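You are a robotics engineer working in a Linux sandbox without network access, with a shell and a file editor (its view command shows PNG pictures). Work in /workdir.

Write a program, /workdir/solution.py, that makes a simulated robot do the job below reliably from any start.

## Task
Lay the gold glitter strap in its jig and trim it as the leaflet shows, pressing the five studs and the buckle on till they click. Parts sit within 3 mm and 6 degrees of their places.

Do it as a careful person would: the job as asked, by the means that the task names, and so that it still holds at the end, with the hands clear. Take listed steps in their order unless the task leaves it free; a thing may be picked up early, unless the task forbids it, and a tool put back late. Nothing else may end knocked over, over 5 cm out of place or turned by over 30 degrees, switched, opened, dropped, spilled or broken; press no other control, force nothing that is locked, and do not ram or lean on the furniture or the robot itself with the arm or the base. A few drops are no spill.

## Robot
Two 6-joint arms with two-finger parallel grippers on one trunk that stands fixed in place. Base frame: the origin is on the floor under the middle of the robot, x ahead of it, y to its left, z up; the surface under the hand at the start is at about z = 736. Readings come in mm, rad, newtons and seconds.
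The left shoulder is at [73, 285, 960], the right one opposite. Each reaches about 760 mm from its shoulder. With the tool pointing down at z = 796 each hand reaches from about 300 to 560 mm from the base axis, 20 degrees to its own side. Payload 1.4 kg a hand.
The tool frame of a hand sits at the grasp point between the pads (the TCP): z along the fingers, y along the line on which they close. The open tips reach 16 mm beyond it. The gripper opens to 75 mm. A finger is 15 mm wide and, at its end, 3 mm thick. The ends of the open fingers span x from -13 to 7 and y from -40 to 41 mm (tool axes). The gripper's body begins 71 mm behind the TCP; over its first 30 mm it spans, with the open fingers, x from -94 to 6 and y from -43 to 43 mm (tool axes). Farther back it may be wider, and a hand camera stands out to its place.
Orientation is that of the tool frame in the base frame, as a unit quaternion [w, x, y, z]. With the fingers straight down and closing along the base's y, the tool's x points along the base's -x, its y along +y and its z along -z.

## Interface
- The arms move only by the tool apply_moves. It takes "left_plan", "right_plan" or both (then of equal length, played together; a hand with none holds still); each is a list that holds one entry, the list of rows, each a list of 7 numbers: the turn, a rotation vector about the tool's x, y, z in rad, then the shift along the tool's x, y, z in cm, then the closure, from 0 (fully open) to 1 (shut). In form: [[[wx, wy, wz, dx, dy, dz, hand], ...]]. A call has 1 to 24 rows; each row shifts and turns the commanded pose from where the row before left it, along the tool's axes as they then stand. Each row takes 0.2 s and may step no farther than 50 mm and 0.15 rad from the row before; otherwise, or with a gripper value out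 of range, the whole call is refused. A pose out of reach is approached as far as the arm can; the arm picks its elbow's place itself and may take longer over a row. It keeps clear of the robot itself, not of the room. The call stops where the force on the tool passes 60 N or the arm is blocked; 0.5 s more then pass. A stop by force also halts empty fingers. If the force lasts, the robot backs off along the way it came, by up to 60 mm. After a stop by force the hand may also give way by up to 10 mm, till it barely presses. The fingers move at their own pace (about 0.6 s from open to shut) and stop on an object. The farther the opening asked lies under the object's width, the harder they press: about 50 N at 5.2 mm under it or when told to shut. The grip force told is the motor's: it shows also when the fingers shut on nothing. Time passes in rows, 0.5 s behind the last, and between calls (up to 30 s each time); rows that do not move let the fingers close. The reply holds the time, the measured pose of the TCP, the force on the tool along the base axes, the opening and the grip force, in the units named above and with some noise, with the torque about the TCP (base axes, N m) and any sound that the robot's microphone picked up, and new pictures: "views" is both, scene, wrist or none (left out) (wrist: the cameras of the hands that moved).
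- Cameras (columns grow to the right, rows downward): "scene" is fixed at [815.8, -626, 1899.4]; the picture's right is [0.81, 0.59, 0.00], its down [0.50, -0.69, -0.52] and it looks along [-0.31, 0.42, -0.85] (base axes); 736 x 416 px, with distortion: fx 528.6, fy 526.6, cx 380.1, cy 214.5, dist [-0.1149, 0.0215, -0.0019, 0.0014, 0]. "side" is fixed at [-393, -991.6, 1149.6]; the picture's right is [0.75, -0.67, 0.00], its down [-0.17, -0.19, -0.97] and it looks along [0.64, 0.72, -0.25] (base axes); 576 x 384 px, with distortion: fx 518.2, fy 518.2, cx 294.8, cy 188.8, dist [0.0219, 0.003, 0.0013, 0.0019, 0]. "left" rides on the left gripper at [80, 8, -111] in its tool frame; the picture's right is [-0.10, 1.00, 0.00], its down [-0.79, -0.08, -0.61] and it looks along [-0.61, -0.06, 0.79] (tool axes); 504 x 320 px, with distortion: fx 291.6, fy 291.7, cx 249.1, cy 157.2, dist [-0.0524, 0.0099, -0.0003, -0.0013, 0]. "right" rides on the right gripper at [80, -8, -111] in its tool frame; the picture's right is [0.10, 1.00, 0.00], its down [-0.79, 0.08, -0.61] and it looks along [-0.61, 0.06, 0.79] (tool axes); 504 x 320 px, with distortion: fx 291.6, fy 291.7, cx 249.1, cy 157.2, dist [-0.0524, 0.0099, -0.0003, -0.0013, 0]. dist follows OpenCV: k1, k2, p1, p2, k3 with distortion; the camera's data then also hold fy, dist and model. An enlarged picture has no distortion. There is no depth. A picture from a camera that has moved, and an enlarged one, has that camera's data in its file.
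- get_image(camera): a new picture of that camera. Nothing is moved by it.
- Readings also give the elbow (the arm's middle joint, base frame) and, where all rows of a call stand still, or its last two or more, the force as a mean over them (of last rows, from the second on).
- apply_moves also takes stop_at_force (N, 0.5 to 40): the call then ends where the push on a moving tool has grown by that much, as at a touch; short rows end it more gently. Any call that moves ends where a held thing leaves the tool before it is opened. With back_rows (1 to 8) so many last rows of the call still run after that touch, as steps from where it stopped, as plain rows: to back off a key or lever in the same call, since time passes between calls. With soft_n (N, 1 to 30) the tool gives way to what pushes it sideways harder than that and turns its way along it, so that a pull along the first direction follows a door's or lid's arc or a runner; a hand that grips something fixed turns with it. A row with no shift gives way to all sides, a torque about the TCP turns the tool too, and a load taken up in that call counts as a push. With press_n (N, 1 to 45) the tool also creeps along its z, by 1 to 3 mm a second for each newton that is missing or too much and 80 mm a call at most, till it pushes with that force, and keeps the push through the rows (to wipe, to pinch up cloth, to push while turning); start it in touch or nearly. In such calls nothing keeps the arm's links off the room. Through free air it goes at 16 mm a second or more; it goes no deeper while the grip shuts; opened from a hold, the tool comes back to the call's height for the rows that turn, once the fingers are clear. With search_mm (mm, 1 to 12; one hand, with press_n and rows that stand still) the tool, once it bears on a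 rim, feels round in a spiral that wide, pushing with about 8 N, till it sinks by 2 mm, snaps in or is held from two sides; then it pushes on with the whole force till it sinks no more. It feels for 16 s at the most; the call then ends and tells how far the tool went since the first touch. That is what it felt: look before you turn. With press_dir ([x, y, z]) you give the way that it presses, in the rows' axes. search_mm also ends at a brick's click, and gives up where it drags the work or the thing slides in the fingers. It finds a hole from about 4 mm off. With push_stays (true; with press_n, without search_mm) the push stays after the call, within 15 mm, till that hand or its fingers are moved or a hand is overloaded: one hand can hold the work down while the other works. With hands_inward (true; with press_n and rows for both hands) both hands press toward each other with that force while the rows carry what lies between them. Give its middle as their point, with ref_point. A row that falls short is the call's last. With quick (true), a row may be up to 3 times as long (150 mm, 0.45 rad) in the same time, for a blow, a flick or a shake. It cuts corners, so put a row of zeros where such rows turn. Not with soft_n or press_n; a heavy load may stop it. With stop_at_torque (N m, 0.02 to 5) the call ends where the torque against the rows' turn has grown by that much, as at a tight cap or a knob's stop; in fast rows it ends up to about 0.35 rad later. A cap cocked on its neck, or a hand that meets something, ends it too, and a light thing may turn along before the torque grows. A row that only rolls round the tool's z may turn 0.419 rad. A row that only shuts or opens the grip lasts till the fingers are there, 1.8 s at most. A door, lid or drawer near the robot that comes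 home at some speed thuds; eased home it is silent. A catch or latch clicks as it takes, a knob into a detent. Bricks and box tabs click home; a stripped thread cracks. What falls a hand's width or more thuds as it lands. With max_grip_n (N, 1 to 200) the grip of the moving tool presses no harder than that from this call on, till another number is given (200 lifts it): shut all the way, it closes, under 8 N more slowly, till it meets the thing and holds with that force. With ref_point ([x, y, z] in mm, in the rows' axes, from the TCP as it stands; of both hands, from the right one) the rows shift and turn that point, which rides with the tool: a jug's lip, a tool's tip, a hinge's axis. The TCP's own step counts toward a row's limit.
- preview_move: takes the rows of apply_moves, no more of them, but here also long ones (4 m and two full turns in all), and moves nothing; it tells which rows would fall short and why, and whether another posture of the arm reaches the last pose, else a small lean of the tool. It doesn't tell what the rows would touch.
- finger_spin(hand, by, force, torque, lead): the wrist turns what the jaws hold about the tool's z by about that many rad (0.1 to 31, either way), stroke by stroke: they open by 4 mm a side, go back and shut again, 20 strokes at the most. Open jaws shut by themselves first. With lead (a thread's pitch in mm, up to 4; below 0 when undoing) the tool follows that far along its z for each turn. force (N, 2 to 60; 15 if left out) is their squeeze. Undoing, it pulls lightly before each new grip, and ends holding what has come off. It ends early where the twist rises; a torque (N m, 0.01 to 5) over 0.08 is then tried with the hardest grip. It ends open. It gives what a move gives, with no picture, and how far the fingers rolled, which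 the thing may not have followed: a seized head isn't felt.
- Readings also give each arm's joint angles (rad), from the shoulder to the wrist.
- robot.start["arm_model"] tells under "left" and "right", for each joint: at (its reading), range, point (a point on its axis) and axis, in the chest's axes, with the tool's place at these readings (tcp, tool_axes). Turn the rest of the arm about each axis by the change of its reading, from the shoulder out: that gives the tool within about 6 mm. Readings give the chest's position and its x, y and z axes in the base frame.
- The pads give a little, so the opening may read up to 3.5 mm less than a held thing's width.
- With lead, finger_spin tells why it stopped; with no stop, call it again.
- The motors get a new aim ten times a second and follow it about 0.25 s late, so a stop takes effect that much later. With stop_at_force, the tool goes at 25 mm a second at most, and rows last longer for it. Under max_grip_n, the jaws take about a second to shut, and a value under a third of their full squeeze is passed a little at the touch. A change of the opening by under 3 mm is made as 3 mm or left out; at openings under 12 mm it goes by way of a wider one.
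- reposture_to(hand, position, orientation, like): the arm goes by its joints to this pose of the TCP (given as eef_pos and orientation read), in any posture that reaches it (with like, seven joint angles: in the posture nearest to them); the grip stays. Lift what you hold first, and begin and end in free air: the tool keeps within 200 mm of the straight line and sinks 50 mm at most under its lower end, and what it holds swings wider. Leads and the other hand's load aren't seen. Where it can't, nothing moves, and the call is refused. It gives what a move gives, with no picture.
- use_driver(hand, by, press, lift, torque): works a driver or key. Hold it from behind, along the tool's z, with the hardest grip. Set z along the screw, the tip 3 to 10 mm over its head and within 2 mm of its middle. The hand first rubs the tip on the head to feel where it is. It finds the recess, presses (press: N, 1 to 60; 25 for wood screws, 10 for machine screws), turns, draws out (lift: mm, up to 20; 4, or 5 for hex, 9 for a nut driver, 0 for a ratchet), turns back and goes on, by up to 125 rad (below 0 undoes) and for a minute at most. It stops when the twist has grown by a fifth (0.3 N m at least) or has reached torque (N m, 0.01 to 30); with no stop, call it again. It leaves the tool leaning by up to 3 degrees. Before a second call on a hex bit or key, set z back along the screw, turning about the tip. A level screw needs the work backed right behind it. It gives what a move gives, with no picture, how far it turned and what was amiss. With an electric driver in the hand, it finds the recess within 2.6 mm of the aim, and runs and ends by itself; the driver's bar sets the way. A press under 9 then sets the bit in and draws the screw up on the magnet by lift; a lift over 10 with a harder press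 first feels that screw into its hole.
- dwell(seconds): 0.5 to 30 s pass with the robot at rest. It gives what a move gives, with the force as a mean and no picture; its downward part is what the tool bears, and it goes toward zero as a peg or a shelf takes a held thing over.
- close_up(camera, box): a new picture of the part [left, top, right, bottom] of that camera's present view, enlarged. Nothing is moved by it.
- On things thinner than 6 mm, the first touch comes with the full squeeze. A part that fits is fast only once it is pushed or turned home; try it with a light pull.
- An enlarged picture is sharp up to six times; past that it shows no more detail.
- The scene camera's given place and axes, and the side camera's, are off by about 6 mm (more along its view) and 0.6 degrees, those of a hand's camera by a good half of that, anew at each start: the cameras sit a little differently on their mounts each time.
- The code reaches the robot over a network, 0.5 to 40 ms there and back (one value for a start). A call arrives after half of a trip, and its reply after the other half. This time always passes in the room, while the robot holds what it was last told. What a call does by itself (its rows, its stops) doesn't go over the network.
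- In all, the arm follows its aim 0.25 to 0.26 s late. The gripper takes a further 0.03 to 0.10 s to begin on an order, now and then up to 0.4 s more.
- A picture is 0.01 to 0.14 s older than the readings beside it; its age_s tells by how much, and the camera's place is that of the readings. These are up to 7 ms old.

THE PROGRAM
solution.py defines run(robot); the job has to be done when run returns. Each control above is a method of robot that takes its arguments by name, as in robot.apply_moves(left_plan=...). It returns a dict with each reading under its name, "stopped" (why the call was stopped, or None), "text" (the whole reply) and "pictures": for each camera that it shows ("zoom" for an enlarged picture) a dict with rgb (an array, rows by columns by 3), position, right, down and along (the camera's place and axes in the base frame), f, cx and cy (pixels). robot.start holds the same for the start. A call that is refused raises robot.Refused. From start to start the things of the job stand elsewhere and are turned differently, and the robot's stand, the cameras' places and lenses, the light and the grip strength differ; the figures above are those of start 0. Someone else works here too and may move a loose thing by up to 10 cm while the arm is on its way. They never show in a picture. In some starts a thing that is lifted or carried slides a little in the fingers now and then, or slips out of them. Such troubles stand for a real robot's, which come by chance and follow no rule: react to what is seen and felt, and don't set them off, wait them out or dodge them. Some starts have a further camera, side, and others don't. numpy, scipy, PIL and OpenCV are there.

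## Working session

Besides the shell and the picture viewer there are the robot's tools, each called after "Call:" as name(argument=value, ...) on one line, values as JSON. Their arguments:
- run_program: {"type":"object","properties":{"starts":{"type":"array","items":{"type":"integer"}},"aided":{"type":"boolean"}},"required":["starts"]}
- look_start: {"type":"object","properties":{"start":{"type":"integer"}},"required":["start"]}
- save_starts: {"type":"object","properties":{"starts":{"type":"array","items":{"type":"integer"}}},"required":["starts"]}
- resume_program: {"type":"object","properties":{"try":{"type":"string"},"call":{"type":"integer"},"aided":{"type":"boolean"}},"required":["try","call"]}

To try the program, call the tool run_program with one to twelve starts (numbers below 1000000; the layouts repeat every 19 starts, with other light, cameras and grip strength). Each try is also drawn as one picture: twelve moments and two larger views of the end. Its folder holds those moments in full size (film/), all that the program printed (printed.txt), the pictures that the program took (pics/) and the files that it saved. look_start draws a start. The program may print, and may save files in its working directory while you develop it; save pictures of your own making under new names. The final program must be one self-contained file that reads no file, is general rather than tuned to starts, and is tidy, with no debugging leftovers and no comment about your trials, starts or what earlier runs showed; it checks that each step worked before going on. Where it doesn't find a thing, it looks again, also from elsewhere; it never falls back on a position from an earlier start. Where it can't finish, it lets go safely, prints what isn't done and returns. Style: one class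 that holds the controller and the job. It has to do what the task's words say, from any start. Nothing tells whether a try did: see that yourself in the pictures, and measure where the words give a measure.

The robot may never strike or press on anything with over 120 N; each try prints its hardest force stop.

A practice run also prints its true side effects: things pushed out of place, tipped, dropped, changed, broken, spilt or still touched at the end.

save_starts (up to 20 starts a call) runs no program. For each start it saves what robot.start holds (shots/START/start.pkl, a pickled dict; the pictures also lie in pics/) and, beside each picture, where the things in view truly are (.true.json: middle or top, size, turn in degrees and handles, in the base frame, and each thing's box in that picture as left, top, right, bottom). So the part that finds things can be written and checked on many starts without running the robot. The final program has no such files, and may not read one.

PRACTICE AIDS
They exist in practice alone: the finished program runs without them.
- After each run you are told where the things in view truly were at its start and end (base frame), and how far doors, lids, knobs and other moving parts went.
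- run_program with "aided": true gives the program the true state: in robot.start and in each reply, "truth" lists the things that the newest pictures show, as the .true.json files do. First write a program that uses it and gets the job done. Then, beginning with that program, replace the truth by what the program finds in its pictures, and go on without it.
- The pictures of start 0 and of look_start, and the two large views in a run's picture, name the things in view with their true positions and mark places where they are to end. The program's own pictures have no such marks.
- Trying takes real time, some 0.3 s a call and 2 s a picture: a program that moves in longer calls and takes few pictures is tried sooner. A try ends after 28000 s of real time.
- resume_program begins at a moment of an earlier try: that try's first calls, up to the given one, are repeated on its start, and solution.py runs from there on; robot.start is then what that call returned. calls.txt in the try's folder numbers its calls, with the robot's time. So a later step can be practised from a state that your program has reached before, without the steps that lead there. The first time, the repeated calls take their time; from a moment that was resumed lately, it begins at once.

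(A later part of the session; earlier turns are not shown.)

```bash
cd /workdir && cat src/d_find.py src/e_arm.py src/f_kinds.py
```

```text
# ---------------------------------------------------------------- finding things

def level_poses(places, yaws):
    return [pose(place, yaw * DEG * UP) for place in places for yaw in yaws]


def slanted(kind, scale, slant):
    """The pose of a part that touches the table with its axis at a slant, its middle over the origin."""
    frame = pose(turn=(0, slant, 0)) @ pose(-5 * scale * UP)
    return raised(frame, -apply(frame, scale * kind.shape.points)[:, 2].min())


def fit_slanted(views, kind, scale, frames, reach, grain):
    """The best fit of a part that doesn't lie level at any of these poses, but leans or has toppled there."""
    fits = []
    for slant, step in ((90, 10), (135, 20), (180, 360)) if kind.round else ((11, 45), (24, 30)):
        turns = np.array(level_poses([(0, 0, 0)], range(0, 360, step)))
        guesses = np.vstack([frame @ turns @ slanted(kind, scale, slant * DEG) @ inv(turns) for frame in frames])
        fits.append(locate(views, kind.shape, list(guesses), scale, reach, (9, 9, 1.5, 0.1, 0.1, 0.2), grain))
    return max(fits, key=lambda fit: fit.quality)


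def is_toppled(kind, frame):
    return kind.round and lean(frame) > 1


def tints(plan):
    """Lightness, redness and yellowness of each pixel, counted from those of the table."""
    red, green, blue = np.log(cv2.blur(plan.rgb, (3, 3)).astype(np.float32) + 30).transpose(2, 0, 1)
    tint = np.dstack([(red + green + blue) / 3, red - green, green - blue])
    table = (plan.cover == 0) & (np.abs(tint[..., 1] + 0.08) < 0.12) & (np.abs(tint[..., 2] - 0.16) < 0.15)
    return tint - np.median(tint[table if table.any() else ~table][::7], 0)


def roughness(plan, size):
    """How strongly the lightness changes within about so many pixels."""
    grey = cv2.GaussianBlur(plan.tones.mean(2), (0, 0), 0.7)
    return np.abs(grey - cv2.medianBlur(grey, 5)) if size < 3 else np.abs(grey - cv2.blur(grey, (size, size)))


def has_tint(tint, ranges):
    low, high = np.transpose(ranges)
    return ((tint > low) & (tint < high)).all(-1)


def peaks(image, size, count):
    """The pixels of the highest local maxima of an image that is smoothed over this size."""
    small = cv2.GaussianBlur(cv2.blur(image.astype(np.float32), (3, 3))[::3, ::3], (0, 0), size / 3)
    rows, columns = np.nonzero((small == ndimage.maximum_filter(small, int(size) | 3))
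                               & (small > max(0.03, 0.15 * small.max())))
    return 3 * np.c_[columns, rows][np.argsort(-small[rows, columns])[:count]]


def spot_jig(plan):
    """The fits of the jig, at its nominal size, with its stop on any blue patch."""
    red, green, blue = plan.rgb.astype(float).transpose(2, 0, 1)
    eye, shape, fits = plan.camera[:3, 3], jig_shape(), []
    for pixel in peaks((blue > 1.5 * red) & (blue > 1.15 * green) & (blue > 50), 6, 400):
        stop = on_level(plan, pixel, BED)
        ring = sample(plan.rgb, project(plan, stop + circle(50, -12, count=72))[None])[0].astype(float)
        if (ring[:, 0] > 1.25 * ring[:, 2]).mean() < 0.06 or (ring[:, 1] > ring[:, 2]).mean() < 0.6:
            continue  # neither the wooden plate nor the table lies round it
        guesses = level_poses([eye + (stop - eye) * depth for depth in (1, 0.95, 1.05)], range(0, 360, 2))
        fits.append(locate([plan], shape, [guess @ pose((122, 0, -BED)) for guess in guesses], 1, 10,
                           (40, 40, 40, 0.002, 0.002, 0.1), 2, 4))
    return fits


def spot_leaflet(views):
    """The solids of the leaflet that stands on the table behind the jig."""
    shape, fits = leaflet_shape(), []
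    guesses = level_poses(product(range(-175, 176, 35), range(100, 201, 25), [0]), range(-12, 13, 3))
    for size, view in product(np.linspace(0.93, 1.08, 6), views):
        for frame in search(view, shape, guesses, size, 20, 5)[:4]:
            frame[2, 3] = 0
            fits.append((refine(views, shape, frame, size, frame, (50, 50, 0.05, 0.002, 0.002, 0.1), 5), size))
    if not fits:
        return []
    fit, size = max(fits, key=lambda entry: entry[0].quality)
    return [apply(fit.frame, size * cloud) for cloud in shape.clouds]


def spot_rest(plan):
    """The solids of the rest that stands beyond the jig's stop."""
    shape = rest_shape()
    fit = locate([plan], shape, [pose((-245, 0, 0))], 1, 40, (50, 50, 0.5, 0.002, 0.002, 0.02), 2.5)
    return [apply(fit.frame, cloud) for cloud in shape.clouds]


def spot_strap(plan, kind, scale):
    """The fits of the strap to the largest patches of gold glitter."""
    glitter = has_tint(tints(plan), kind.tint) * (plan.cover == 0) * np.minimum(roughness(plan, 1), 0.02)
    glitter = cv2.GaussianBlur(glitter, (0, 0), 7 / PLAN_PIXEL)
    patches = ndimage.label(glitter > 0.6 * glitter.max())[0]
    fits = []
    for label in 1 + np.argsort(-np.bincount(patches.ravel())[1:])[:2]:
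        pixels = np.argwhere(patches == label)[:, ::-1]
        if len(pixels) * PLAN_PIXEL ** 2 < 1200:
            continue
        axis = np.linalg.eigh(np.cov(pixels.T))[1][:, -1]
        unseen = np.clip(230 * scale - np.ptp(pixels @ axis) * PLAN_PIXEL, 0, 120)
        ends = pixels.mean(0) + np.outer((-115, 115), axis) / PLAN_PIXEL
        for square_end, round_end in (ends, ends[::-1]):
            guesses = []
            for heights in ((6, 6), (20, 20), (6, 20), (20, 6), (6, 38), (38, 6)):
                first, last = map(on_level, (plan, plan), (square_end, round_end), heights)
                x, y, z = unit(last - first)
                guesses += [pose((first + last) / 2, (np.arctan2(y, x) + yaw * DEG) * UP) @ pose(turn=(0, -z, 0))
                            @ pose(turn=(roll * DEG, 0, 0)) @ pose(-STRAP_TOP * UP)
                            for yaw in (0, -1.5, 1.5, -3, 3) for roll in (0, -17, 17, -34, 34)]
            fits.append(locate([plan], kind.shape, guesses, scale, 15 + unseen / 2,
                               (20, 20, 10, 0.2, 0.08, 0.1), 1.6, 6))
    return fits


def patches(plan, tinted, radius, levels):
    """For each patch of a colour, the places where a part would lie: on the table, or on the jig's levels."""
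    edges = cv2.blur(roughness(plan, 9), (7, 7)) > 0.025
    for pixel in peaks(tinted & edges & (plan.cover == 0), 0.6 * radius / PLAN_PIXEL, 8):
        places = [on_level(plan, pixel, level + 9) - 9 * UP for level in (0, *levels)]
        if min(*pixel, *(plan.size - pixel)) > 8:
            yield places[:1] + [place for place in places[1:] if (np.abs(place[:2]) < (150, 50)).all()]


def spot_toppled(plan, kind, scale, tint, levels=()):
    """The fits of a toppled stud to the patches of a colour; they count less, as they have more ways to fit."""
    fits = [fit_slanted([plan], kind, scale, level_poses(places, [0]), 10, 0.9)
            for places in patches(plan, has_tint(tints(plan), tint), kind.radius, levels) if kind.round]
    return [Record(frame=fit.frame, quality=0.65 * fit.quality) for fit in fits]


def spot_small(plan, kind, scale, levels=()):
    """The fits of a ring, stud or buckle to the patches that have its colour."""
    tinted = has_tint(tints(plan), kind.tint) & (plan.cover == 0)
    fits = [locate([plan], kind.shape, level_poses(places, np.arange(0, 360 / kind.symmetry, 10)), scale,
                   kind.radius, (9, 9, 3, 0.03, 0.03, 0.3), 0.9)
            for places in patches(plan, tinted, kind.radius, levels)]
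    for fit in fits:
        skin = project(plan, apply(fit.frame, scale * kind.skin))
        fit.quality *= sample(tinted.astype(np.float32), skin[None]).mean() ** 0.5 * min(1, 1.5 * fit.share)
    return fits


# ---------------------------------------------------------------- the arms

def tool_at(side, joints):
    """The tool's pose for one set of joint angles or many."""
    swing, shoulder, elbow, pitch, sway, roll = joints.T
    slope, dip = shoulder + elbow - FOREARM_RISE, shoulder + elbow + pitch - np.pi
    out = 20 + UPPER_ARM * np.sin(shoulder) + FOREARM * np.sin(slope) - WRIST_DROP * np.sin(dip)
    up = UPPER_ARM * np.cos(shoulder) + FOREARM * np.cos(slope) - WRIST_DROP * np.cos(dip)
    wrist = np.stack([60 + out * np.cos(swing), side * 300 + out * np.sin(swing), 960 + up], -1)
    turn = Rotation.from_rotvec(swing[..., None] * UP) * Rotation.from_euler("YXZ", np.stack([dip, sway, roll], -1))
    tools = np.tile(np.eye(4), (*swing.shape, 1, 1))
    tools[..., :3, :3] = turn.as_matrix() @ FINGERS_DOWN
    tools[..., :3, 3] = wrist - tools[..., :3, :3] @ WRIST_IN_TOOL
    return tools


def joints_at(side, tools):
    """The joint angles for one tool pose or many; out of reach, the elbow is straight."""
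    wrist = tools[..., :3, :3] @ WRIST_IN_TOOL + tools[..., :3, 3] - (60, side * 300, 960)
    swing = np.arctan2(wrist[..., 1], wrist[..., 0])
    turn = Rotation.from_rotvec(-swing[..., None] * UP) * Rotation.from_matrix(tools[..., :3, :3] @ FINGERS_DOWN)
    dip, sway, roll = turn.as_euler("YXZ").T
    out = np.hypot(wrist[..., 0], wrist[..., 1]) - 20 + WRIST_DROP * np.sin(dip)
    up = wrist[..., 2] + WRIST_DROP * np.cos(dip)
    bend = np.arccos(np.clip((out ** 2 + up ** 2 - UPPER_ARM ** 2 - FOREARM ** 2) / (2 * UPPER_ARM * FOREARM), -1, 1))
    shoulder = np.arctan2(out, up) - np.arctan2(FOREARM * np.sin(bend), UPPER_ARM + FOREARM * np.cos(bend))
    elbow = bend + FOREARM_RISE
    return np.stack([swing, shoulder, elbow, dip + np.pi - shoulder - elbow, sway, roll], -1)


def effort(side, joints, aim):
    """How far an aim lies ahead of the joints, as a share of what the robot allows."""
    ahead = norm((tool_at(side, aim) - tool_at(side, joints))[..., :3, 3], axis=-1)
    return np.maximum(ahead / 192, np.abs(aim - joints).max(-1) / 0.47)


def hand_pose(place, yaw, tilt=0.0):
    """Fingers down and closing across the heading yaw, their tips swung out along it by tilt."""
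    out = pose(place, yaw * UP) @ pose(turn=(0, -tilt, 0))
    out[:3, :3] = out[:3, :3] @ FINGERS_DOWN
    return out


def park_pose(side, eye):
    """Where a hand waits: out to its side or high up, whichever hides less of the table from the eye."""
    rays = unit(np.array(list(product(range(230, 660, 30), range(-450, 400, 30), [TABLE]))) - eye)
    centres, radii = hand_balls(OPEN)

    def shadow(tool):
        return (norm(np.cross(rays[:, None], apply(tool, centres) - eye), axis=2) < radii + 20).any(1).sum()

    return min(hand_pose((200, side * 540, 980), side), tool_at(side, np.array([0, -0.2, 0.65, 1.1, 0, 0])), key=shadow)


# ---------------------------------------------------------------- the kinds of parts

def make_kind(shape, radius, symmetry, widths, tint, skin, grip_at=(0, 0, 2.3)):
    """A kind of part. widths: its width between the jaws for each yaw of the hand, in degrees."""
    return Record(shape=shape, radius=radius, symmetry=symmetry, widths=widths, tint=tint,
                  skin=skin, grip_at=np.array(grip_at, float), round=symmetry > 6, height=shape.points[:, 2].max())


def make_parts():
    """The parts in the leaflet's order, with their seats and how far they slide down into them."""
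    def ring(radius, tint):
        return make_kind(ring_shape(radius), radius, 6, {0: 1.84 * radius}, tint, circle(0.6 * radius, 8))

    def stud(head, tint):
        return make_kind(stud_shape(head), 7.5, 36, {0: 15}, tint, circle(4.5, 11.5))

    jewel = [(7, 8), (6.47, 10.45), (3.94, 13)]
    bead = [(7.2 * np.cos(angle), 8 + 5 * np.sin(angle)) for angle in np.linspace(0, 1.4, 6)]
    strap = make_kind(strap_shape(), 115, 1, dict.fromkeys(range(0, 360, 10), 5),
                      [(-0.8, 0.7), (0.02, 0.4), (0.05, 2)], None, (*POSTS[0], 10))
    white = ring(23, [(0.05, 2), (-0.06, 0.18), (-0.32, -0.02)])
    pink = ring(16, [(-0.15, 2), (0.17, 0.65), (-0.55, -0.08)])
    yellow = stud(bead, [(-0.5, 2), (-0.02, 0.3), (0.3, 3)])
    teal = stud(jewel, [(-0.9, 0.4), (-3, -0.25), (-0.4, 0.15)])
    red = stud(jewel, [(-1.1, -0.08), (0.55, 3), (-0.6, 0.1)])
    buckle = make_kind(buckle_shape(), 26, 2, {0: 46, 90: 34}, [(-0.4, 2), (-0.06, 0.2), (-0.32, -0.02)],
                       np.array(list(product((-14.5, 14.5), range(-15, 16, 5), [8]))))
    steps = [("strap", strap, (0.3, -0.3, BED + 1.2), 0, 4.3, 100),
             ("large white ring", white, (*POSTS[0], STRAP_TOP), 0, 23, 0),
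             ("small pink ring", pink, (*POSTS[0], STRAP_TOP + 8), 30, 15, 0),
             ("yellow stud", yellow, (*POSTS[0], STRAP_TOP + 16), 0, 7.4, 0),
             ("first teal stud", teal, (*POSTS[1], STRAP_TOP), 0, 7, 0),
             ("second teal stud", teal, (*POSTS[2], STRAP_TOP), 0, 7, 0),
             ("first red stud", red, (*POSTS[3], STRAP_TOP), 0, 7, 0),
             ("second red stud", red, (*POSTS[4], STRAP_TOP), 0, 7, 0),
             ("buckle", buckle, (*POSTS[5:].mean(0), STRAP_TOP), 0, 7, 11)]
    return [Record(step=step, name=name, kind=kind, place=np.array(place, float), yaw=yaw * DEG, slide=slide,
                   span=span, clicks=step > 2, frame=np.eye(4), known=None, halt=None, halts=0, turns=0, troubles=0,
                   lost=True, sought=False, seated=False, clicked=False, checked=False)
            for step, (name, kind, place, yaw, slide, span) in enumerate(steps)]


def grips_on(kind, scale, frame):
    """The ways to hold a part: the tool's poses in the part's frame, one for each turn that looks alike."""
    origin, toppled = pose(scale * kind.grip_at), is_toppled(kind, frame)
    ways = product(kind.widths.items(), (0, -10, -20, -30, 10, 20, 30, 40), (0, -4, 4) if kind.round else (0,))
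    if toppled:  # where there is room, the hand leans over the stud's head, to swing that up
        origin = inv(slanted(kind, scale, lean(frame))) @ origin
        ways = [((180 * (tilt > 0), kind.widths[0]), tilt, 0) for tilt in (0, -20, -28, -35, 8, 25, 32, 40)]
    tools, widths, costs = [], [], []
    for (yaw, width), tilt, shift in ways:
        on_pad = np.array([-0.5 + 0.12 * tilt + shift, 0, 16])
        lowest = np.array([FINGER_FRONT if tilt > 0 else FINGER[0][1], 0, 16])
        tool = hand_pose((0, 0, 0), 0, tilt * DEG)
        tool[:3, 3] = -apply(tool, on_pad)[0], 0, -apply(tool, lowest)[2]
        tools.append(like_turns(kind) @ origin @ pose(turn=yaw * DEG * UP) @ tool)
        widths.append(scale * width)
        may_tip = (kind.symmetry == 1) * np.cos(yaw * DEG) ** 2
        costs.append(abs(shift) / 4 + 1.5 * may_tip + 10 * (toppled and abs(tilt) < 15))
    return Record(tools=np.array(tools), widths=np.array(widths), costs=np.array(costs))


def like_turns(kind):
    return np.array(level_poses([(0, 0, 0)], np.arange(kind.symmetry) * 360 / kind.symmetry))
```

```bash
cd /workdir && cat src/g_job.py
```

```text
# ---------------------------------------------------------------- the controller and the job

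class StrapTrimmer:
    """Calibrates each arm on the jig, then fetches and sets the parts by sight and feel.

    Once the jig is found, all poses are in its frame. A step that fails raises RuntimeError.
    """

    def __init__(self, robot):
        self.robot, self.reading = robot, robot.start
        self.scale = 1.0
        self.parts = make_parts()
        self.strap = self.parts[0]
        self.jig = Record(kind=Record(shape=jig_shape()), frame=np.eye(4), known=np.eye(4), lost=False, seated=False)
        self.leaflet, self.rest, self.ruled_out, self.ill_poses = [], [], [], []
        self.scene_base = pose(-TABLE * UP)
        self.arms = [self.make_arm("left", 1), self.make_arm("right", -1)]

    def make_arm(self, name, side):
        model = self.robot.start["arm_model"][name]
        tool = pose(model["tcp"] + 960 * UP, Rotation.from_matrix(np.transpose(model["tool_axes"])).as_rotvec())
        mount = inv(tool) @ camera_of(self.robot.start["pictures"][name])
        home = park_pose(side, np.array(self.robot.start["pictures"]["scene"]["position"]))
        return Record(name=name, side=side, aim=joints_at(side, tool), gap=OPEN, told_mount=mount, mount=mount,
                      base=self.scene_base, offsets=np.zeros(6), tips=None, sightings=[], home=home, parked=False,
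                      load=None, gripped=None, held=None, troubles=0)

    # ------------------------------------------------------------ where the hands are

    def joints(self, arm):
        w, x, y, z = self.reading[arm.name + "_orientation"]
        return joints_at(arm.side, pose(self.reading[arm.name + "_eef_pos"],
                                        Rotation.from_quat((x, y, z, w)).as_rotvec()))

    def hand(self, arm, joints=None):
        """The true pose of the tool, now or at these readings of the joints."""
        return arm.base @ tool_at(arm.side, (self.joints(arm) if joints is None else joints) + arm.offsets)

    def solve(self, arm, tools):
        return joints_at(arm.side, inv(arm.base) @ tools) - arm.offsets

    def effects(self, arm, frame):
        """How a frame that rides on the tool shifts and turns with each joint."""
        turned = self.hand(arm, self.joints(arm) + 1e-4 * np.eye(6)) @ frame
        return np.array([twist_between(self.hand(arm) @ frame, moved) for moved in turned]) * 1e4

    def gap(self, arm):
        return self.reading[arm.name + "_finger_gap"]

    def force(self, arm):
        return self.reading[arm.name + "_ft_force"][2]

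    # ------------------------------------------------------------ keeping clear

    def clouds(self, thing, frame=None):
        if frame is None:
            frame = self.seat(thing) if thing.seated and thing is not self.strap else thing.frame
        return [] if thing.lost else [apply(frame, self.scale * cloud) for cloud in thing.kind.shape.clouds]

    def obstacles(self, but=None):
        clouds = [apply(self.scene_base, block(*sides)) for sides in BODY] + self.clouds(self.jig) + self.rest
        if self.leaflet:
            clouds.append((np.vstack(self.leaflet)[:, None] + block(*[(-8, 8)] * 3)[:8]).reshape(-1, 3))
        others = [part for part in self.parts if part is not but and not (part.seated and but is self.strap)]
        return clouds + [cloud for part in others for cloud in self.clouds(part)]

    def room(self, tools, balls, obstacles, enough):
        centres = balls[0] @ tools[:, :3, :3].transpose(0, 2, 1) + tools[:, None, :3, 3]
        return clearance(obstacles, centres, balls[1], enough)

    def stretch(self, arm, tools):
        """How near the arm comes to its limits at each pose: 0 if far, infinite if beyond."""
        joints = self.solve(arm, tools)
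        left = np.minimum(joints - JOINT_LOW, JOINT_HIGH - joints) - JOINT_SPARE
        return np.where(left.min(-1) < 0, np.inf, 3 * (np.maximum(0, 1 - left / JOINT_EASE) ** 2).sum(-1))

    def strain(self, arm, tools, gap=None, but=None):
        """How ill the hand would come down to each of these poses; with a gap, counting what is in its way."""
        cost = ((np.arccos(np.clip(-tools[:, 2, 2], -1, 1)) - 0.25 * tools[:, 2, 0]) / 0.45) ** 2
        cost += np.maximum(self.stretch(arm, tools), self.stretch(arm, raised(tools, LIFT)))
        for ill in self.ill_poses:
            cost += 1.5 * np.exp(-(((tools - ill) / (0.7, 0.7, 0.7, 70)) ** 2).sum((1, 2)))
        able = np.isfinite(cost)
        if gap is not None and able.any():
            balls = hand_balls(gap)
            tips = apply(tools[able][0], balls[0])[:, 2].min()
            obstacles = [cloud for cloud in self.obstacles(but) if cloud[:, 2].max() > tips - 0.5]
            room = np.min([self.room(raised(tools[able], lift), balls, obstacles, 5) for lift in (0, 8, 25)], 0)
            cost[able] += ((5 - room) / 3) ** 2 + np.minimum(room + 1, 0) ** 2
        at_jig = able & (np.abs(tools[:, :2, 3]) < (130, 30)).all(1)
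        cost[at_jig] += 0.3 * tools[at_jig, 0, 0] ** 2  # looking along the jig, the camera sees less of it
        if but and but.clicks and at_jig.any():
            joints = self.solve(arm, tools[at_jig])
            cost[at_jig] += 5 * np.maximum(effort(arm.side, joints, self.push(arm, joints, -52 * UP)) - 0.9, 0) ** 2
        return cost

    # ------------------------------------------------------------ moving

    def send(self, arm, path):
        """Lead the aim of an arm's joints along a path."""
        rows = []
        for goal in np.clip(path, JOINT_LOW, JOINT_HIGH):
            change = np.abs(goal - arm.aim)
            count = int(max(change.sum() / 0.14, change[:4].sum() / 0.07)) + 1
            for joints in np.linspace(arm.aim, goal, count + 1)[1:]:
                step = twist_between(np.eye(4), inv(tool_at(arm.side, arm.aim)) @ tool_at(arm.side, joints))
                rows.append(np.r_[step[3:], step[:3] / 10, 1 - arm.gap / OPEN].round(7).tolist())
                arm.aim = joints
        for first in range(0, len(rows), 24):
            self.reading = self.listen(self.robot.apply_moves(**{arm.name + "_plan": [rows[first:first + 24]]}))
            stopped = self.reading["stopped"]
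            if stopped or re.search("short by|leant on", self.reading["text"]):
                self.renew_aim(arm)
                raise RuntimeError(stopped or "the arm can't follow its path")

    def renew_aim(self, arm):
        """Set an arm's aim to where the arm is: after a stop or a short row, it is no longer known."""
        arm.aim = self.joints(arm)
        place, turn, angles = (self.reading[arm.name + key] for key in ("_eef_pos", "_orientation", "_joint angles"))
        with suppress(self.robot.Refused):
            self.reading = self.listen(self.robot.reposture_to(hand=arm.name, position=place, orientation=turn,
                                                               like=angles))

    def listen(self, reply):
        """Note the snap of a part that goes home, and the pop of one that comes off."""
        for sound in re.findall("snap|pop", str(reply.get("heard"))):
            nearest = min((part for part in self.parts if part.clicks), key=lambda part: min(
                norm(apply(self.hand(arm), BETWEEN_TIPS)[:2] - self.seat(part)[:2, 3]) for arm in self.arms))
            nearest.clicked = sound == "snap"
        return reply

    def set_gap(self, arm, gap):
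        arm.gap = min(gap, OPEN)
        self.send(arm, [arm.aim] * 3)

    def lower(self, arm, depth):
        """Lower the hand along a straight line, with the lead that its aim has now."""
        start, lead = self.hand(arm), arm.aim - self.joints(arm)
        self.send(arm, [self.solve(arm, raised(start, -step)) + lead
                        for step in np.linspace(0, depth, int(depth / 4) + 2)[1:]])

    def lift(self, arm):
        start = self.hand(arm)
        self.send(arm, [self.joints(arm)] + [self.solve(arm, raised(start, height)) + LIFT_LEAD
                                             for height in (0, 3, 6, 9, 13, 18, 25, 35, LIFT)])

    def settle(self, arm, goal, within):
        """Correct the aim until the soft joints have brought the hand to a pose.

        Each try comes from above, so that the friction stays alike, and asks a little less.
        """
        wind_up = self.solve(arm, raised(goal, 6)) - self.solve(arm, goal)
        for attempt, slack in enumerate((0, 0, 0, 0.1, 0.2, 0.4, 0.6, 0.9, 1.2, 1.6, 2, 3, 4)):
            hand, near = self.hand(arm), within + slack
            miss = twist_between(hand, goal)
            miss[3:] *= norm(miss[3:]) > 0.01 + 0.005 * near
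            if norm(miss[:2]) < near and abs(miss[2]) < near and not miss[3:].any():
                return
            if apart(hand, goal) > 70 or attempt and np.abs(arm.aim - self.joints(arm)).max() > 0.07:
                break
            change = self.solve(arm, nudged(hand, miss)) - self.joints(arm)
            if attempt > 1:  # damped, as a nearly straight arm overshoots
                effects = self.effects(arm, np.eye(4)) * LEVER
                change = np.linalg.solve(effects @ effects.T + 40 ** 2 * np.eye(6), effects @ (miss * LEVER))
            aim = arm.aim + (0.7 if attempt else 1) * change
            self.send(arm, [aim + wind_up, aim])
        raise RuntimeError("something keeps the hand from its place")

    def travel(self, arm, goal, margin=20, within=5):
        """Go to a pose above the work, raising the hand or drawing the arm in as far as things in the way ask."""
        self.park(but=arm)
        arm.parked = False
        balls, obstacles = hand_balls(arm.gap), self.obstacles(arm.load)
        if arm.load:
            points = apply(arm.held, self.scale * arm.load.kind.shape.points[::23])
            balls = np.r_[balls[0], points], np.r_[balls[1], np.zeros(len(points))]

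        def risk(corners):
            path = np.vstack(list(map(np.linspace, corners, corners[1:], (10, 50, 10))))
            room = self.room(self.hand(arm, path), balls, obstacles, margin)
            return np.exp(-5 * room / margin) @ norm(np.gradient(path, axis=0), axis=1)

        ends = np.array([self.joints(arm), self.solve(arm, goal)])
        detours = [ends + share * (tucked - ends) * (0, 1, 1, 1, 1, 0)
                   for tucked, share in product(TUCKED, (0, 0.15, 0.3, 0.5, 0.75, 1))]
        detours += [np.clip(self.solve(arm, raised(self.hand(arm, ends), rise)),
                            JOINT_LOW + JOINT_SPARE, JOINT_HIGH - JOINT_SPARE) for rise in (30, 60)]
        self.send(arm, min((np.insert(ends, 1, detour, axis=0) for detour in detours), key=risk)[1:])
        self.settle(arm, goal, within)

    def park(self, but=None):
        for arm in self.arms:
            if arm is not but and not arm.parked:
                self.travel(arm, arm.base @ arm.home, 30, within=60)
                arm.parked = True

    def push(self, arm, joints, force, point=BETWEEN_TIPS):
        """The aim with which a point of the tool bears on something with a force, at these joint angles."""
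        work = [self.hand(arm, joints + step)[..., :3, :] @ (*point, 1) @ force for step in 1e-4 * np.eye(7, 6)]
        return joints + (np.array(work[:6]) - work[6]).T * 1e4 / JOINT_STIFFNESS

    def bear_down(self, arm, force):
        """Slowly make the fingertips press on what they touch or hold with just this force."""
        self.send(arm, np.linspace(arm.aim, self.push(arm, self.joints(arm), -force * UP), 5)[1:])

    def wrist_step(self, arm, shift, yaw):
        """The turn of the wrist's joints alone that shifts the load sideways and turns it about the vertical."""
        return np.r_[0, 0, 0, np.linalg.solve(self.effects(arm, arm.held)[3:, (0, 1, 5)].T, (*shift[:2], yaw))]

    # ------------------------------------------------------------ looking

    def zoom(self, name, camera, points):
        """A picture of a camera, enlarged so that it just holds these points."""
        lens = self.robot.start["pictures"][name]
        size = np.array(lens["rgb"].shape[1::-1])
        seen = apply(inv(camera), points)
        flat = np.clip(seen[:, :2] / np.maximum(seen[:, 2:], 1), -1.1, 1.1)
        flat *= 1 + lens["dist"][0] * (flat ** 2).sum(1, keepdims=True)
        pixels = np.clip(flat * lens["f"] + (lens["cx"], lens["cy"]), 0, size)
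        half = size * np.clip((np.ptp(pixels, axis=0) / size).max(), 1 / 6, 1) / 2
        middle = np.clip((pixels.min(0) + pixels.max(0)) / 2, half, size - half)
        box = np.r_[middle - half, middle + half].round().astype(int).tolist()
        return self.listen(self.robot.close_up(camera=name, box=box))["pictures"]["zoom"]

    def snap(self, arm, place, radius):
        """A hand camera's view of what lies round a place, with the fingers masked."""
        camera = self.hand(arm) @ arm.mount
        picture = self.zoom(arm.name, camera, place + circle(radius, 0) * (1, 0.8, 1) @ camera[:3, :3].T)
        joints = joints_at(arm.side, camera_of(picture) @ inv(arm.told_mount))
        tool = self.hand(arm, joints)
        view = make_view(picture, tool @ arm.mount)
        view.joints, view.tool = joints, tool
        fingers = finger_clouds(self.gap(arm)) + [block((-94, 6), (-75, 75), (-85, -66))]
        cover(view, [apply(tool, cloud) for cloud in fingers], 0.8 if arm.tips else 5)
        return view

    def snap_along(self, arm, frame, reach):
        """Two views that together hold the jig or the strap."""
        return [self.snap(arm, apply(frame, (self.scale * x, 0, 10)), 55 + reach) for x in (-65, 65)]

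    def overview(self):
        """The scene camera's whole view, and enlarged views of its parts that may show the table."""
        size = np.array(self.robot.start["pictures"]["scene"]["rgb"].shape[1::-1])
        table = apply(self.scene_base, list(product(range(190, 760, 20), range(-560, 560, 20), [TABLE])))
        views = []
        for corner, span in [((0, 0), 1)] + [(corner, 0.35) for corner in product((0, 0.325, 0.65), repeat=2)]:
            box = np.r_[size * corner, size * corner + size * span].round().astype(int)
            if views and not ((project(views[0], table) > box[:2]) & (project(views[0], table) < box[2:])).all(1).any():
                continue
            picture = self.robot.close_up(camera="scene", box=box.tolist())["pictures"]["zoom"]
            views.append(make_view(picture, self.scene_base @ camera_of(picture)))
        return views

    # ------------------------------------------------------------ finding the work

    def first_views(self):
        """Views to seek the jig in: those of the scene camera, then one of each hand held high over the table."""
        for arm in self.arms:
            self.send(arm, [joints_at(arm.side, arm.home)])
            arm.parked = True
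        yield self.overview()
        for arm in self.arms:
            self.travel(arm, arm.base @ hand_pose((400, arm.side * 60, 930), -0.5 * arm.side, 0.6))
            yield [self.snap(arm, (440, 0, 0), 900)]

    def find_jig(self):
        """Find the jig and make its frame the frame of the work."""
        for views in self.first_views():
            for fit in sorted(spot_jig(plan_view(views, (150, -450), (750, 500), 1.5)), key=lambda fit: -fit.quality):
                if fit.quality > 1.45 * GOOD_FIT:
                    eye = views[0].camera[:3, 3]
                    self.scale = eye[2] / (eye[2] - fit.frame[2, 3])
                    to_jig = inv(pose(eye + self.scale * (fit.frame[:3, 3] - eye), heading(fit.frame) * UP))
                    self.scene_base = self.arms[0].base = self.arms[1].base = to_jig @ self.scene_base
                    self.first = Record(base=self.scene_base, scale=self.scale, eye=apply(to_jig, eye))
                    return
        raise RuntimeError("the jig is nowhere to be seen")

    def survey(self, hand_views):
        """Note where the leaflet and the rest stand; the scene camera's views."""
        self.park()
        views = self.overview()
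        plan = plan_view(views, (-750, -220), (750, 750), 2.5)
        self.leaflet, self.rest = spot_leaflet([plan, *hand_views]), spot_rest(plan)
        return views

    def face_leaflet(self, arm):
        """A hand camera's view of what stands behind the jig, from high up in front of the arm's foot."""
        foot, middle = np.array([60, arm.side * 300, 1000]), np.array([0, 220, 130])
        x, y, _ = apply(inv(arm.base), middle) - foot
        with suppress(RuntimeError):
            self.travel(arm, arm.base @ pose(foot, np.arctan2(y, x) * UP) @ hand_pose((300, 0, 0), 0, 0.65), 45)
        return self.snap(arm, middle, 900)

    def spot(self, plan, kind, thorough=False):
        """The likely poses of loose parts of a kind in a plan, best first; if thorough, also toppled or on the jig."""
        plan, scale, fits = Record(**{**vars(plan), "cover": plan.cover.copy()}), self.scale, []
        cover(plan, self.leaflet[:1], 3)
        if kind is self.strap.kind:
            fits = spot_strap(plan, kind, scale)
        else:
            margin, known = (3, self.parts) if thorough else (1, [part for part in self.parts if part.seated])
            cover(plan, [cloud for part in known if part is not self.strap for cloud in self.clouds(part)], margin)
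            if thorough:
                levels = scale * np.array([10, BED + STRAP_TOP])
                fits = spot_small(plan, kind, scale, levels) + spot_toppled(plan, kind, scale, kind.tint, levels)
            cover(plan, self.rest + self.clouds(self.jig) + self.clouds(self.strap), margin)
            fits += spot_toppled(plan, kind, scale, GOLD) if thorough else spot_small(plan, kind, scale)
        frames = []
        for fit in sorted(fits, key=lambda fit: -fit.quality):
            if fit.quality > 0.18 and all(norm(fit.frame[:2, 3] - frame[:2, 3]) > kind.radius for frame in frames):
                frames.append(fit.frame)
        return frames

    def note_parts(self, views, parts, thorough=False):
        """Note where the loose ones of these parts show in the scene camera's views."""
        plan, spotted, taken = plan_view(views, *TABLE_TOP, PLAN_PIXEL), {}, list(self.ruled_out)
        for part in sorted((part for part in parts if not part.seated), key=lambda part: part.lost):
            if id(part.kind) not in spotted:
                spotted[id(part.kind)] = self.spot(plan, part.kind, thorough)
            for frame in spotted[id(part.kind)]:
                if all(kind is not part.kind or norm((frame - other)[:2, 3]) > 12 for kind, other in taken):
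                    part.frame, part.lost = frame, False
                    taken.append((part.kind, frame))
                    break

    def recognise(self, arm, part, frame):
        """Whether a part lies as it was spotted. A stud that only seemed toppled may be of any colour."""
        return self.sight(arm, part, frame, 10) and is_toppled(part.kind, part.frame) >= is_toppled(part.kind, frame)

    def look_round(self, arm, part, place, thorough=False):
        """Look for a part round a place with a hand's camera; whether it is there."""
        plan = plan_view([self.snap(arm, place, 400)], place[:2] - 140, place[:2] + 140, PLAN_PIXEL)
        frames = sorted(self.spot(plan, part.kind, thorough)[:3], key=lambda frame: norm(frame[:3, 3] - place))
        part.lost = not any(self.recognise(arm, part, frame) for frame in frames)
        return not part.lost

    def confirm(self, arm, part):
        """Measure a loose part with a hand's camera, or note that it isn't anywhere near."""
        frame = part.frame
        if part is self.strap:
            found = self.sight(arm, part, frame, 25)
        else:
            found = (is_toppled(part.kind, frame) and self.recognise(arm, part, frame)
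                     or any(self.look_round(arm, part, frame[:3, 3], thorough) for thorough in (False, True)))
        if not found:
            self.rule_out(part, frame)

    def rule_out(self, part, frame):
        part.lost = True
        self.ruled_out.append((part.kind, frame))

    def viewpoints(self, arm, place, sways, distances):
        """The free poses from which a hand's camera sees a place."""
        tools = np.array([hand_pose(place, yaw * DEG, tilt * DEG) @ pose(turn=(sway * DEG, 0, 0)) @ pose((40, 0, -away))
                          for yaw, tilt, sway, away in product(range(0, 360, 15), (-15, 0, 15, 30), sways, distances)])
        tools = tools[self.stretch(arm, tools) < 2]
        return tools[self.room(tools, hand_balls(OPEN), self.obstacles(), 50) > 45] if len(tools) else tools

    def find(self, part):
        """Search for a missing part: by the scene camera, then all over the table by the hands' cameras."""
        part.sought = True
        self.park()
        views = self.overview()
        self.note_parts(views, self.parts)
        if part.lost and sum(kind is part.kind for kind, _ in self.ruled_out) < 4:
            self.note_parts(views, [part], thorough=True)
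        for arm in self.arms[::-1]:
            for x, y in product(range(-350, 351, 140)[::arm.side], (-130, 0, 130)):
                if not part.lost:
                    return
                place = np.array([x, y, 0.0])
                tools = self.viewpoints(arm, place, (0,), (110, 180))
                if len(tools) and arm.side * apply(inv(arm.base), place)[1] > -60:
                    arm.gap = OPEN
                    self.travel(arm, tools[(self.strain(arm, tools) + self.solve(arm, tools)[:, 5] ** 2).argmin()], 45)
                    for other in self.parts:
                        if other.lost:
                            self.look_round(arm, other, place, thorough=True)
        if part.lost:
            self.ruled_out.clear()
            raise RuntimeError(f"the {part.name} is nowhere to be seen")

    # ------------------------------------------------------------ calibrating

    def calibrate(self, arm):
        """Learn the errors of an arm's joints and of its camera's mount from views of the jig."""
        tools = self.viewpoints(arm, (0, 0, 15), (-20, 0, 20), (110, 180))
        joints = self.solve(arm, tools) * (2, 1, 1, 1, 1, 0.5)
        novelty = 9 - np.abs(joints[:, 4:]).sum(1) - np.abs(tools[:, 2, 0]) + tools[:, 2, 3] / 200
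        self.set_gap(arm, OPEN)
        for _ in range(14):
            choice = np.where(self.stretch(arm, tools) < 2.5, novelty, -1).argmax()
            novelty = np.minimum(novelty, norm(joints - joints[choice], axis=1))
            with suppress(RuntimeError):  # any pose that the hand has got to will do
                self.travel(arm, tools[choice], 45)
            if not arm.tips:
                self.sight_fingertips(arm)
            self.sight_jig(arm)
            if len(arm.sightings) >= 8 and arm.tips:
                return
        if len(arm.sightings) < 3:
            raise RuntimeError(f"the {arm.name} hand's camera doesn't see the jig")

    def sight_fingertips(self, arm):
        views = [make_view(self.zoom(arm.name, arm.mount, [(FINGER_FRONT, side * OPEN / 2, 8)]), arm.told_mount)
                 for side in (-1, 1)]
        for view in views:
            cover(view, [block((-90, 9), (-60, 60), (-60, -5))], 0)
        shape = make_shape([[cloud] for cloud in finger_clouds(OPEN, (FINGER[0], (-25, -37, 10)))], spacing=0.3)
        guesses = [pose(depth * arm.told_mount[:3, 2]) for depth in (0, -3, 3, -6, 6, -9, 9)]
        fit = locate(views, shape, guesses, 1, 10, (5, 5, 5, 0.004, 0.004, 0.004), 0.4, 7)
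        if fit.quality > 0.5:
            arm.tips = Record(seen=apply(inv(arm.told_mount) @ fit.frame, BETWEEN_TIPS))
            self.fit_arms()

    def sight_jig(self, arm):
        reach = 35 if len(arm.sightings) < 3 else 12
        views = self.snap_along(arm, np.eye(4), reach)
        tilts = [(0, 0), (3, 0), (-3, 0), (0, 3), (0, -3)]
        guesses = [pose(z * UP, np.array([*tilt, yaw]) * DEG)
                   for z, yaw, tilt in product((0, -10, 10, -20, 20), (0, -3, 3, -6, 6), tilts)]
        spread = (20, 20, 20, 0.1, 0.1, 0.1)
        fit = locate(views, self.jig.kind.shape, guesses[:reach * 4], self.scale, reach, spread, 1.5, 4)
        for grain in (1.5, 0.8):
            fit = refine(views, self.jig.kind.shape, fit.frame, self.scale, fit.frame, spread, grain)
        if fit.quality > 0.4 and np.trace(fit.doubt) < 2:
            seen = inv(views[0].camera) @ fit.frame
            seen[:3, 3] /= self.scale
            doubt = fit.doubt + np.diag(np.square((0.7, 0.7, 0.4, 0.003, 0.003, 0.003)))
            arm.sightings.append(Record(joints=views[0].joints, seen=seen, weight=inv(np.linalg.cholesky(doubt))))
            self.fit_arms()

    def fit_arms(self):
        """Fit the work's scale and each arm's base, camera mount and joint offsets to all sightings."""
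        spread = np.r_[15, 15, 12, [3.5] * 3, [0.006] * 3, [0.04] * 6]
        arms = [arm for arm in self.arms if arm.tips or arm.sightings]

        def misses(values):
            self.scale, found = self.first.scale * (1 + 0.02 * values[0]), []
            for arm, errors in zip(arms, values[1:].reshape(-1, 15) * spread):
                arm.base = pose(errors[:3]) @ self.first.base
                arm.mount, arm.offsets = nudged(arm.told_mount, errors[3:9]), errors[9:]
                if arm.tips:
                    found.append((apply(arm.mount, arm.tips.seen) - BETWEEN_TIPS) / 0.3)
                for sighting in arm.sightings:
                    seen = sighting.seen.copy()
                    seen[:3, 3] *= self.scale
                    jig = self.hand(arm, sighting.joints) @ arm.mount @ seen
                    found.append(sighting.weight @ twist_between(np.eye(4), jig))
            return np.concatenate([values, *found])

        misses(least_squares(misses, np.zeros(1 + 15 * len(arms)), loss="soft_l1", f_scale=2, max_nfev=25).x)
        self.scene_base = pose(self.first.eye * (self.scale / self.first.scale - 1)) @ self.first.base
```

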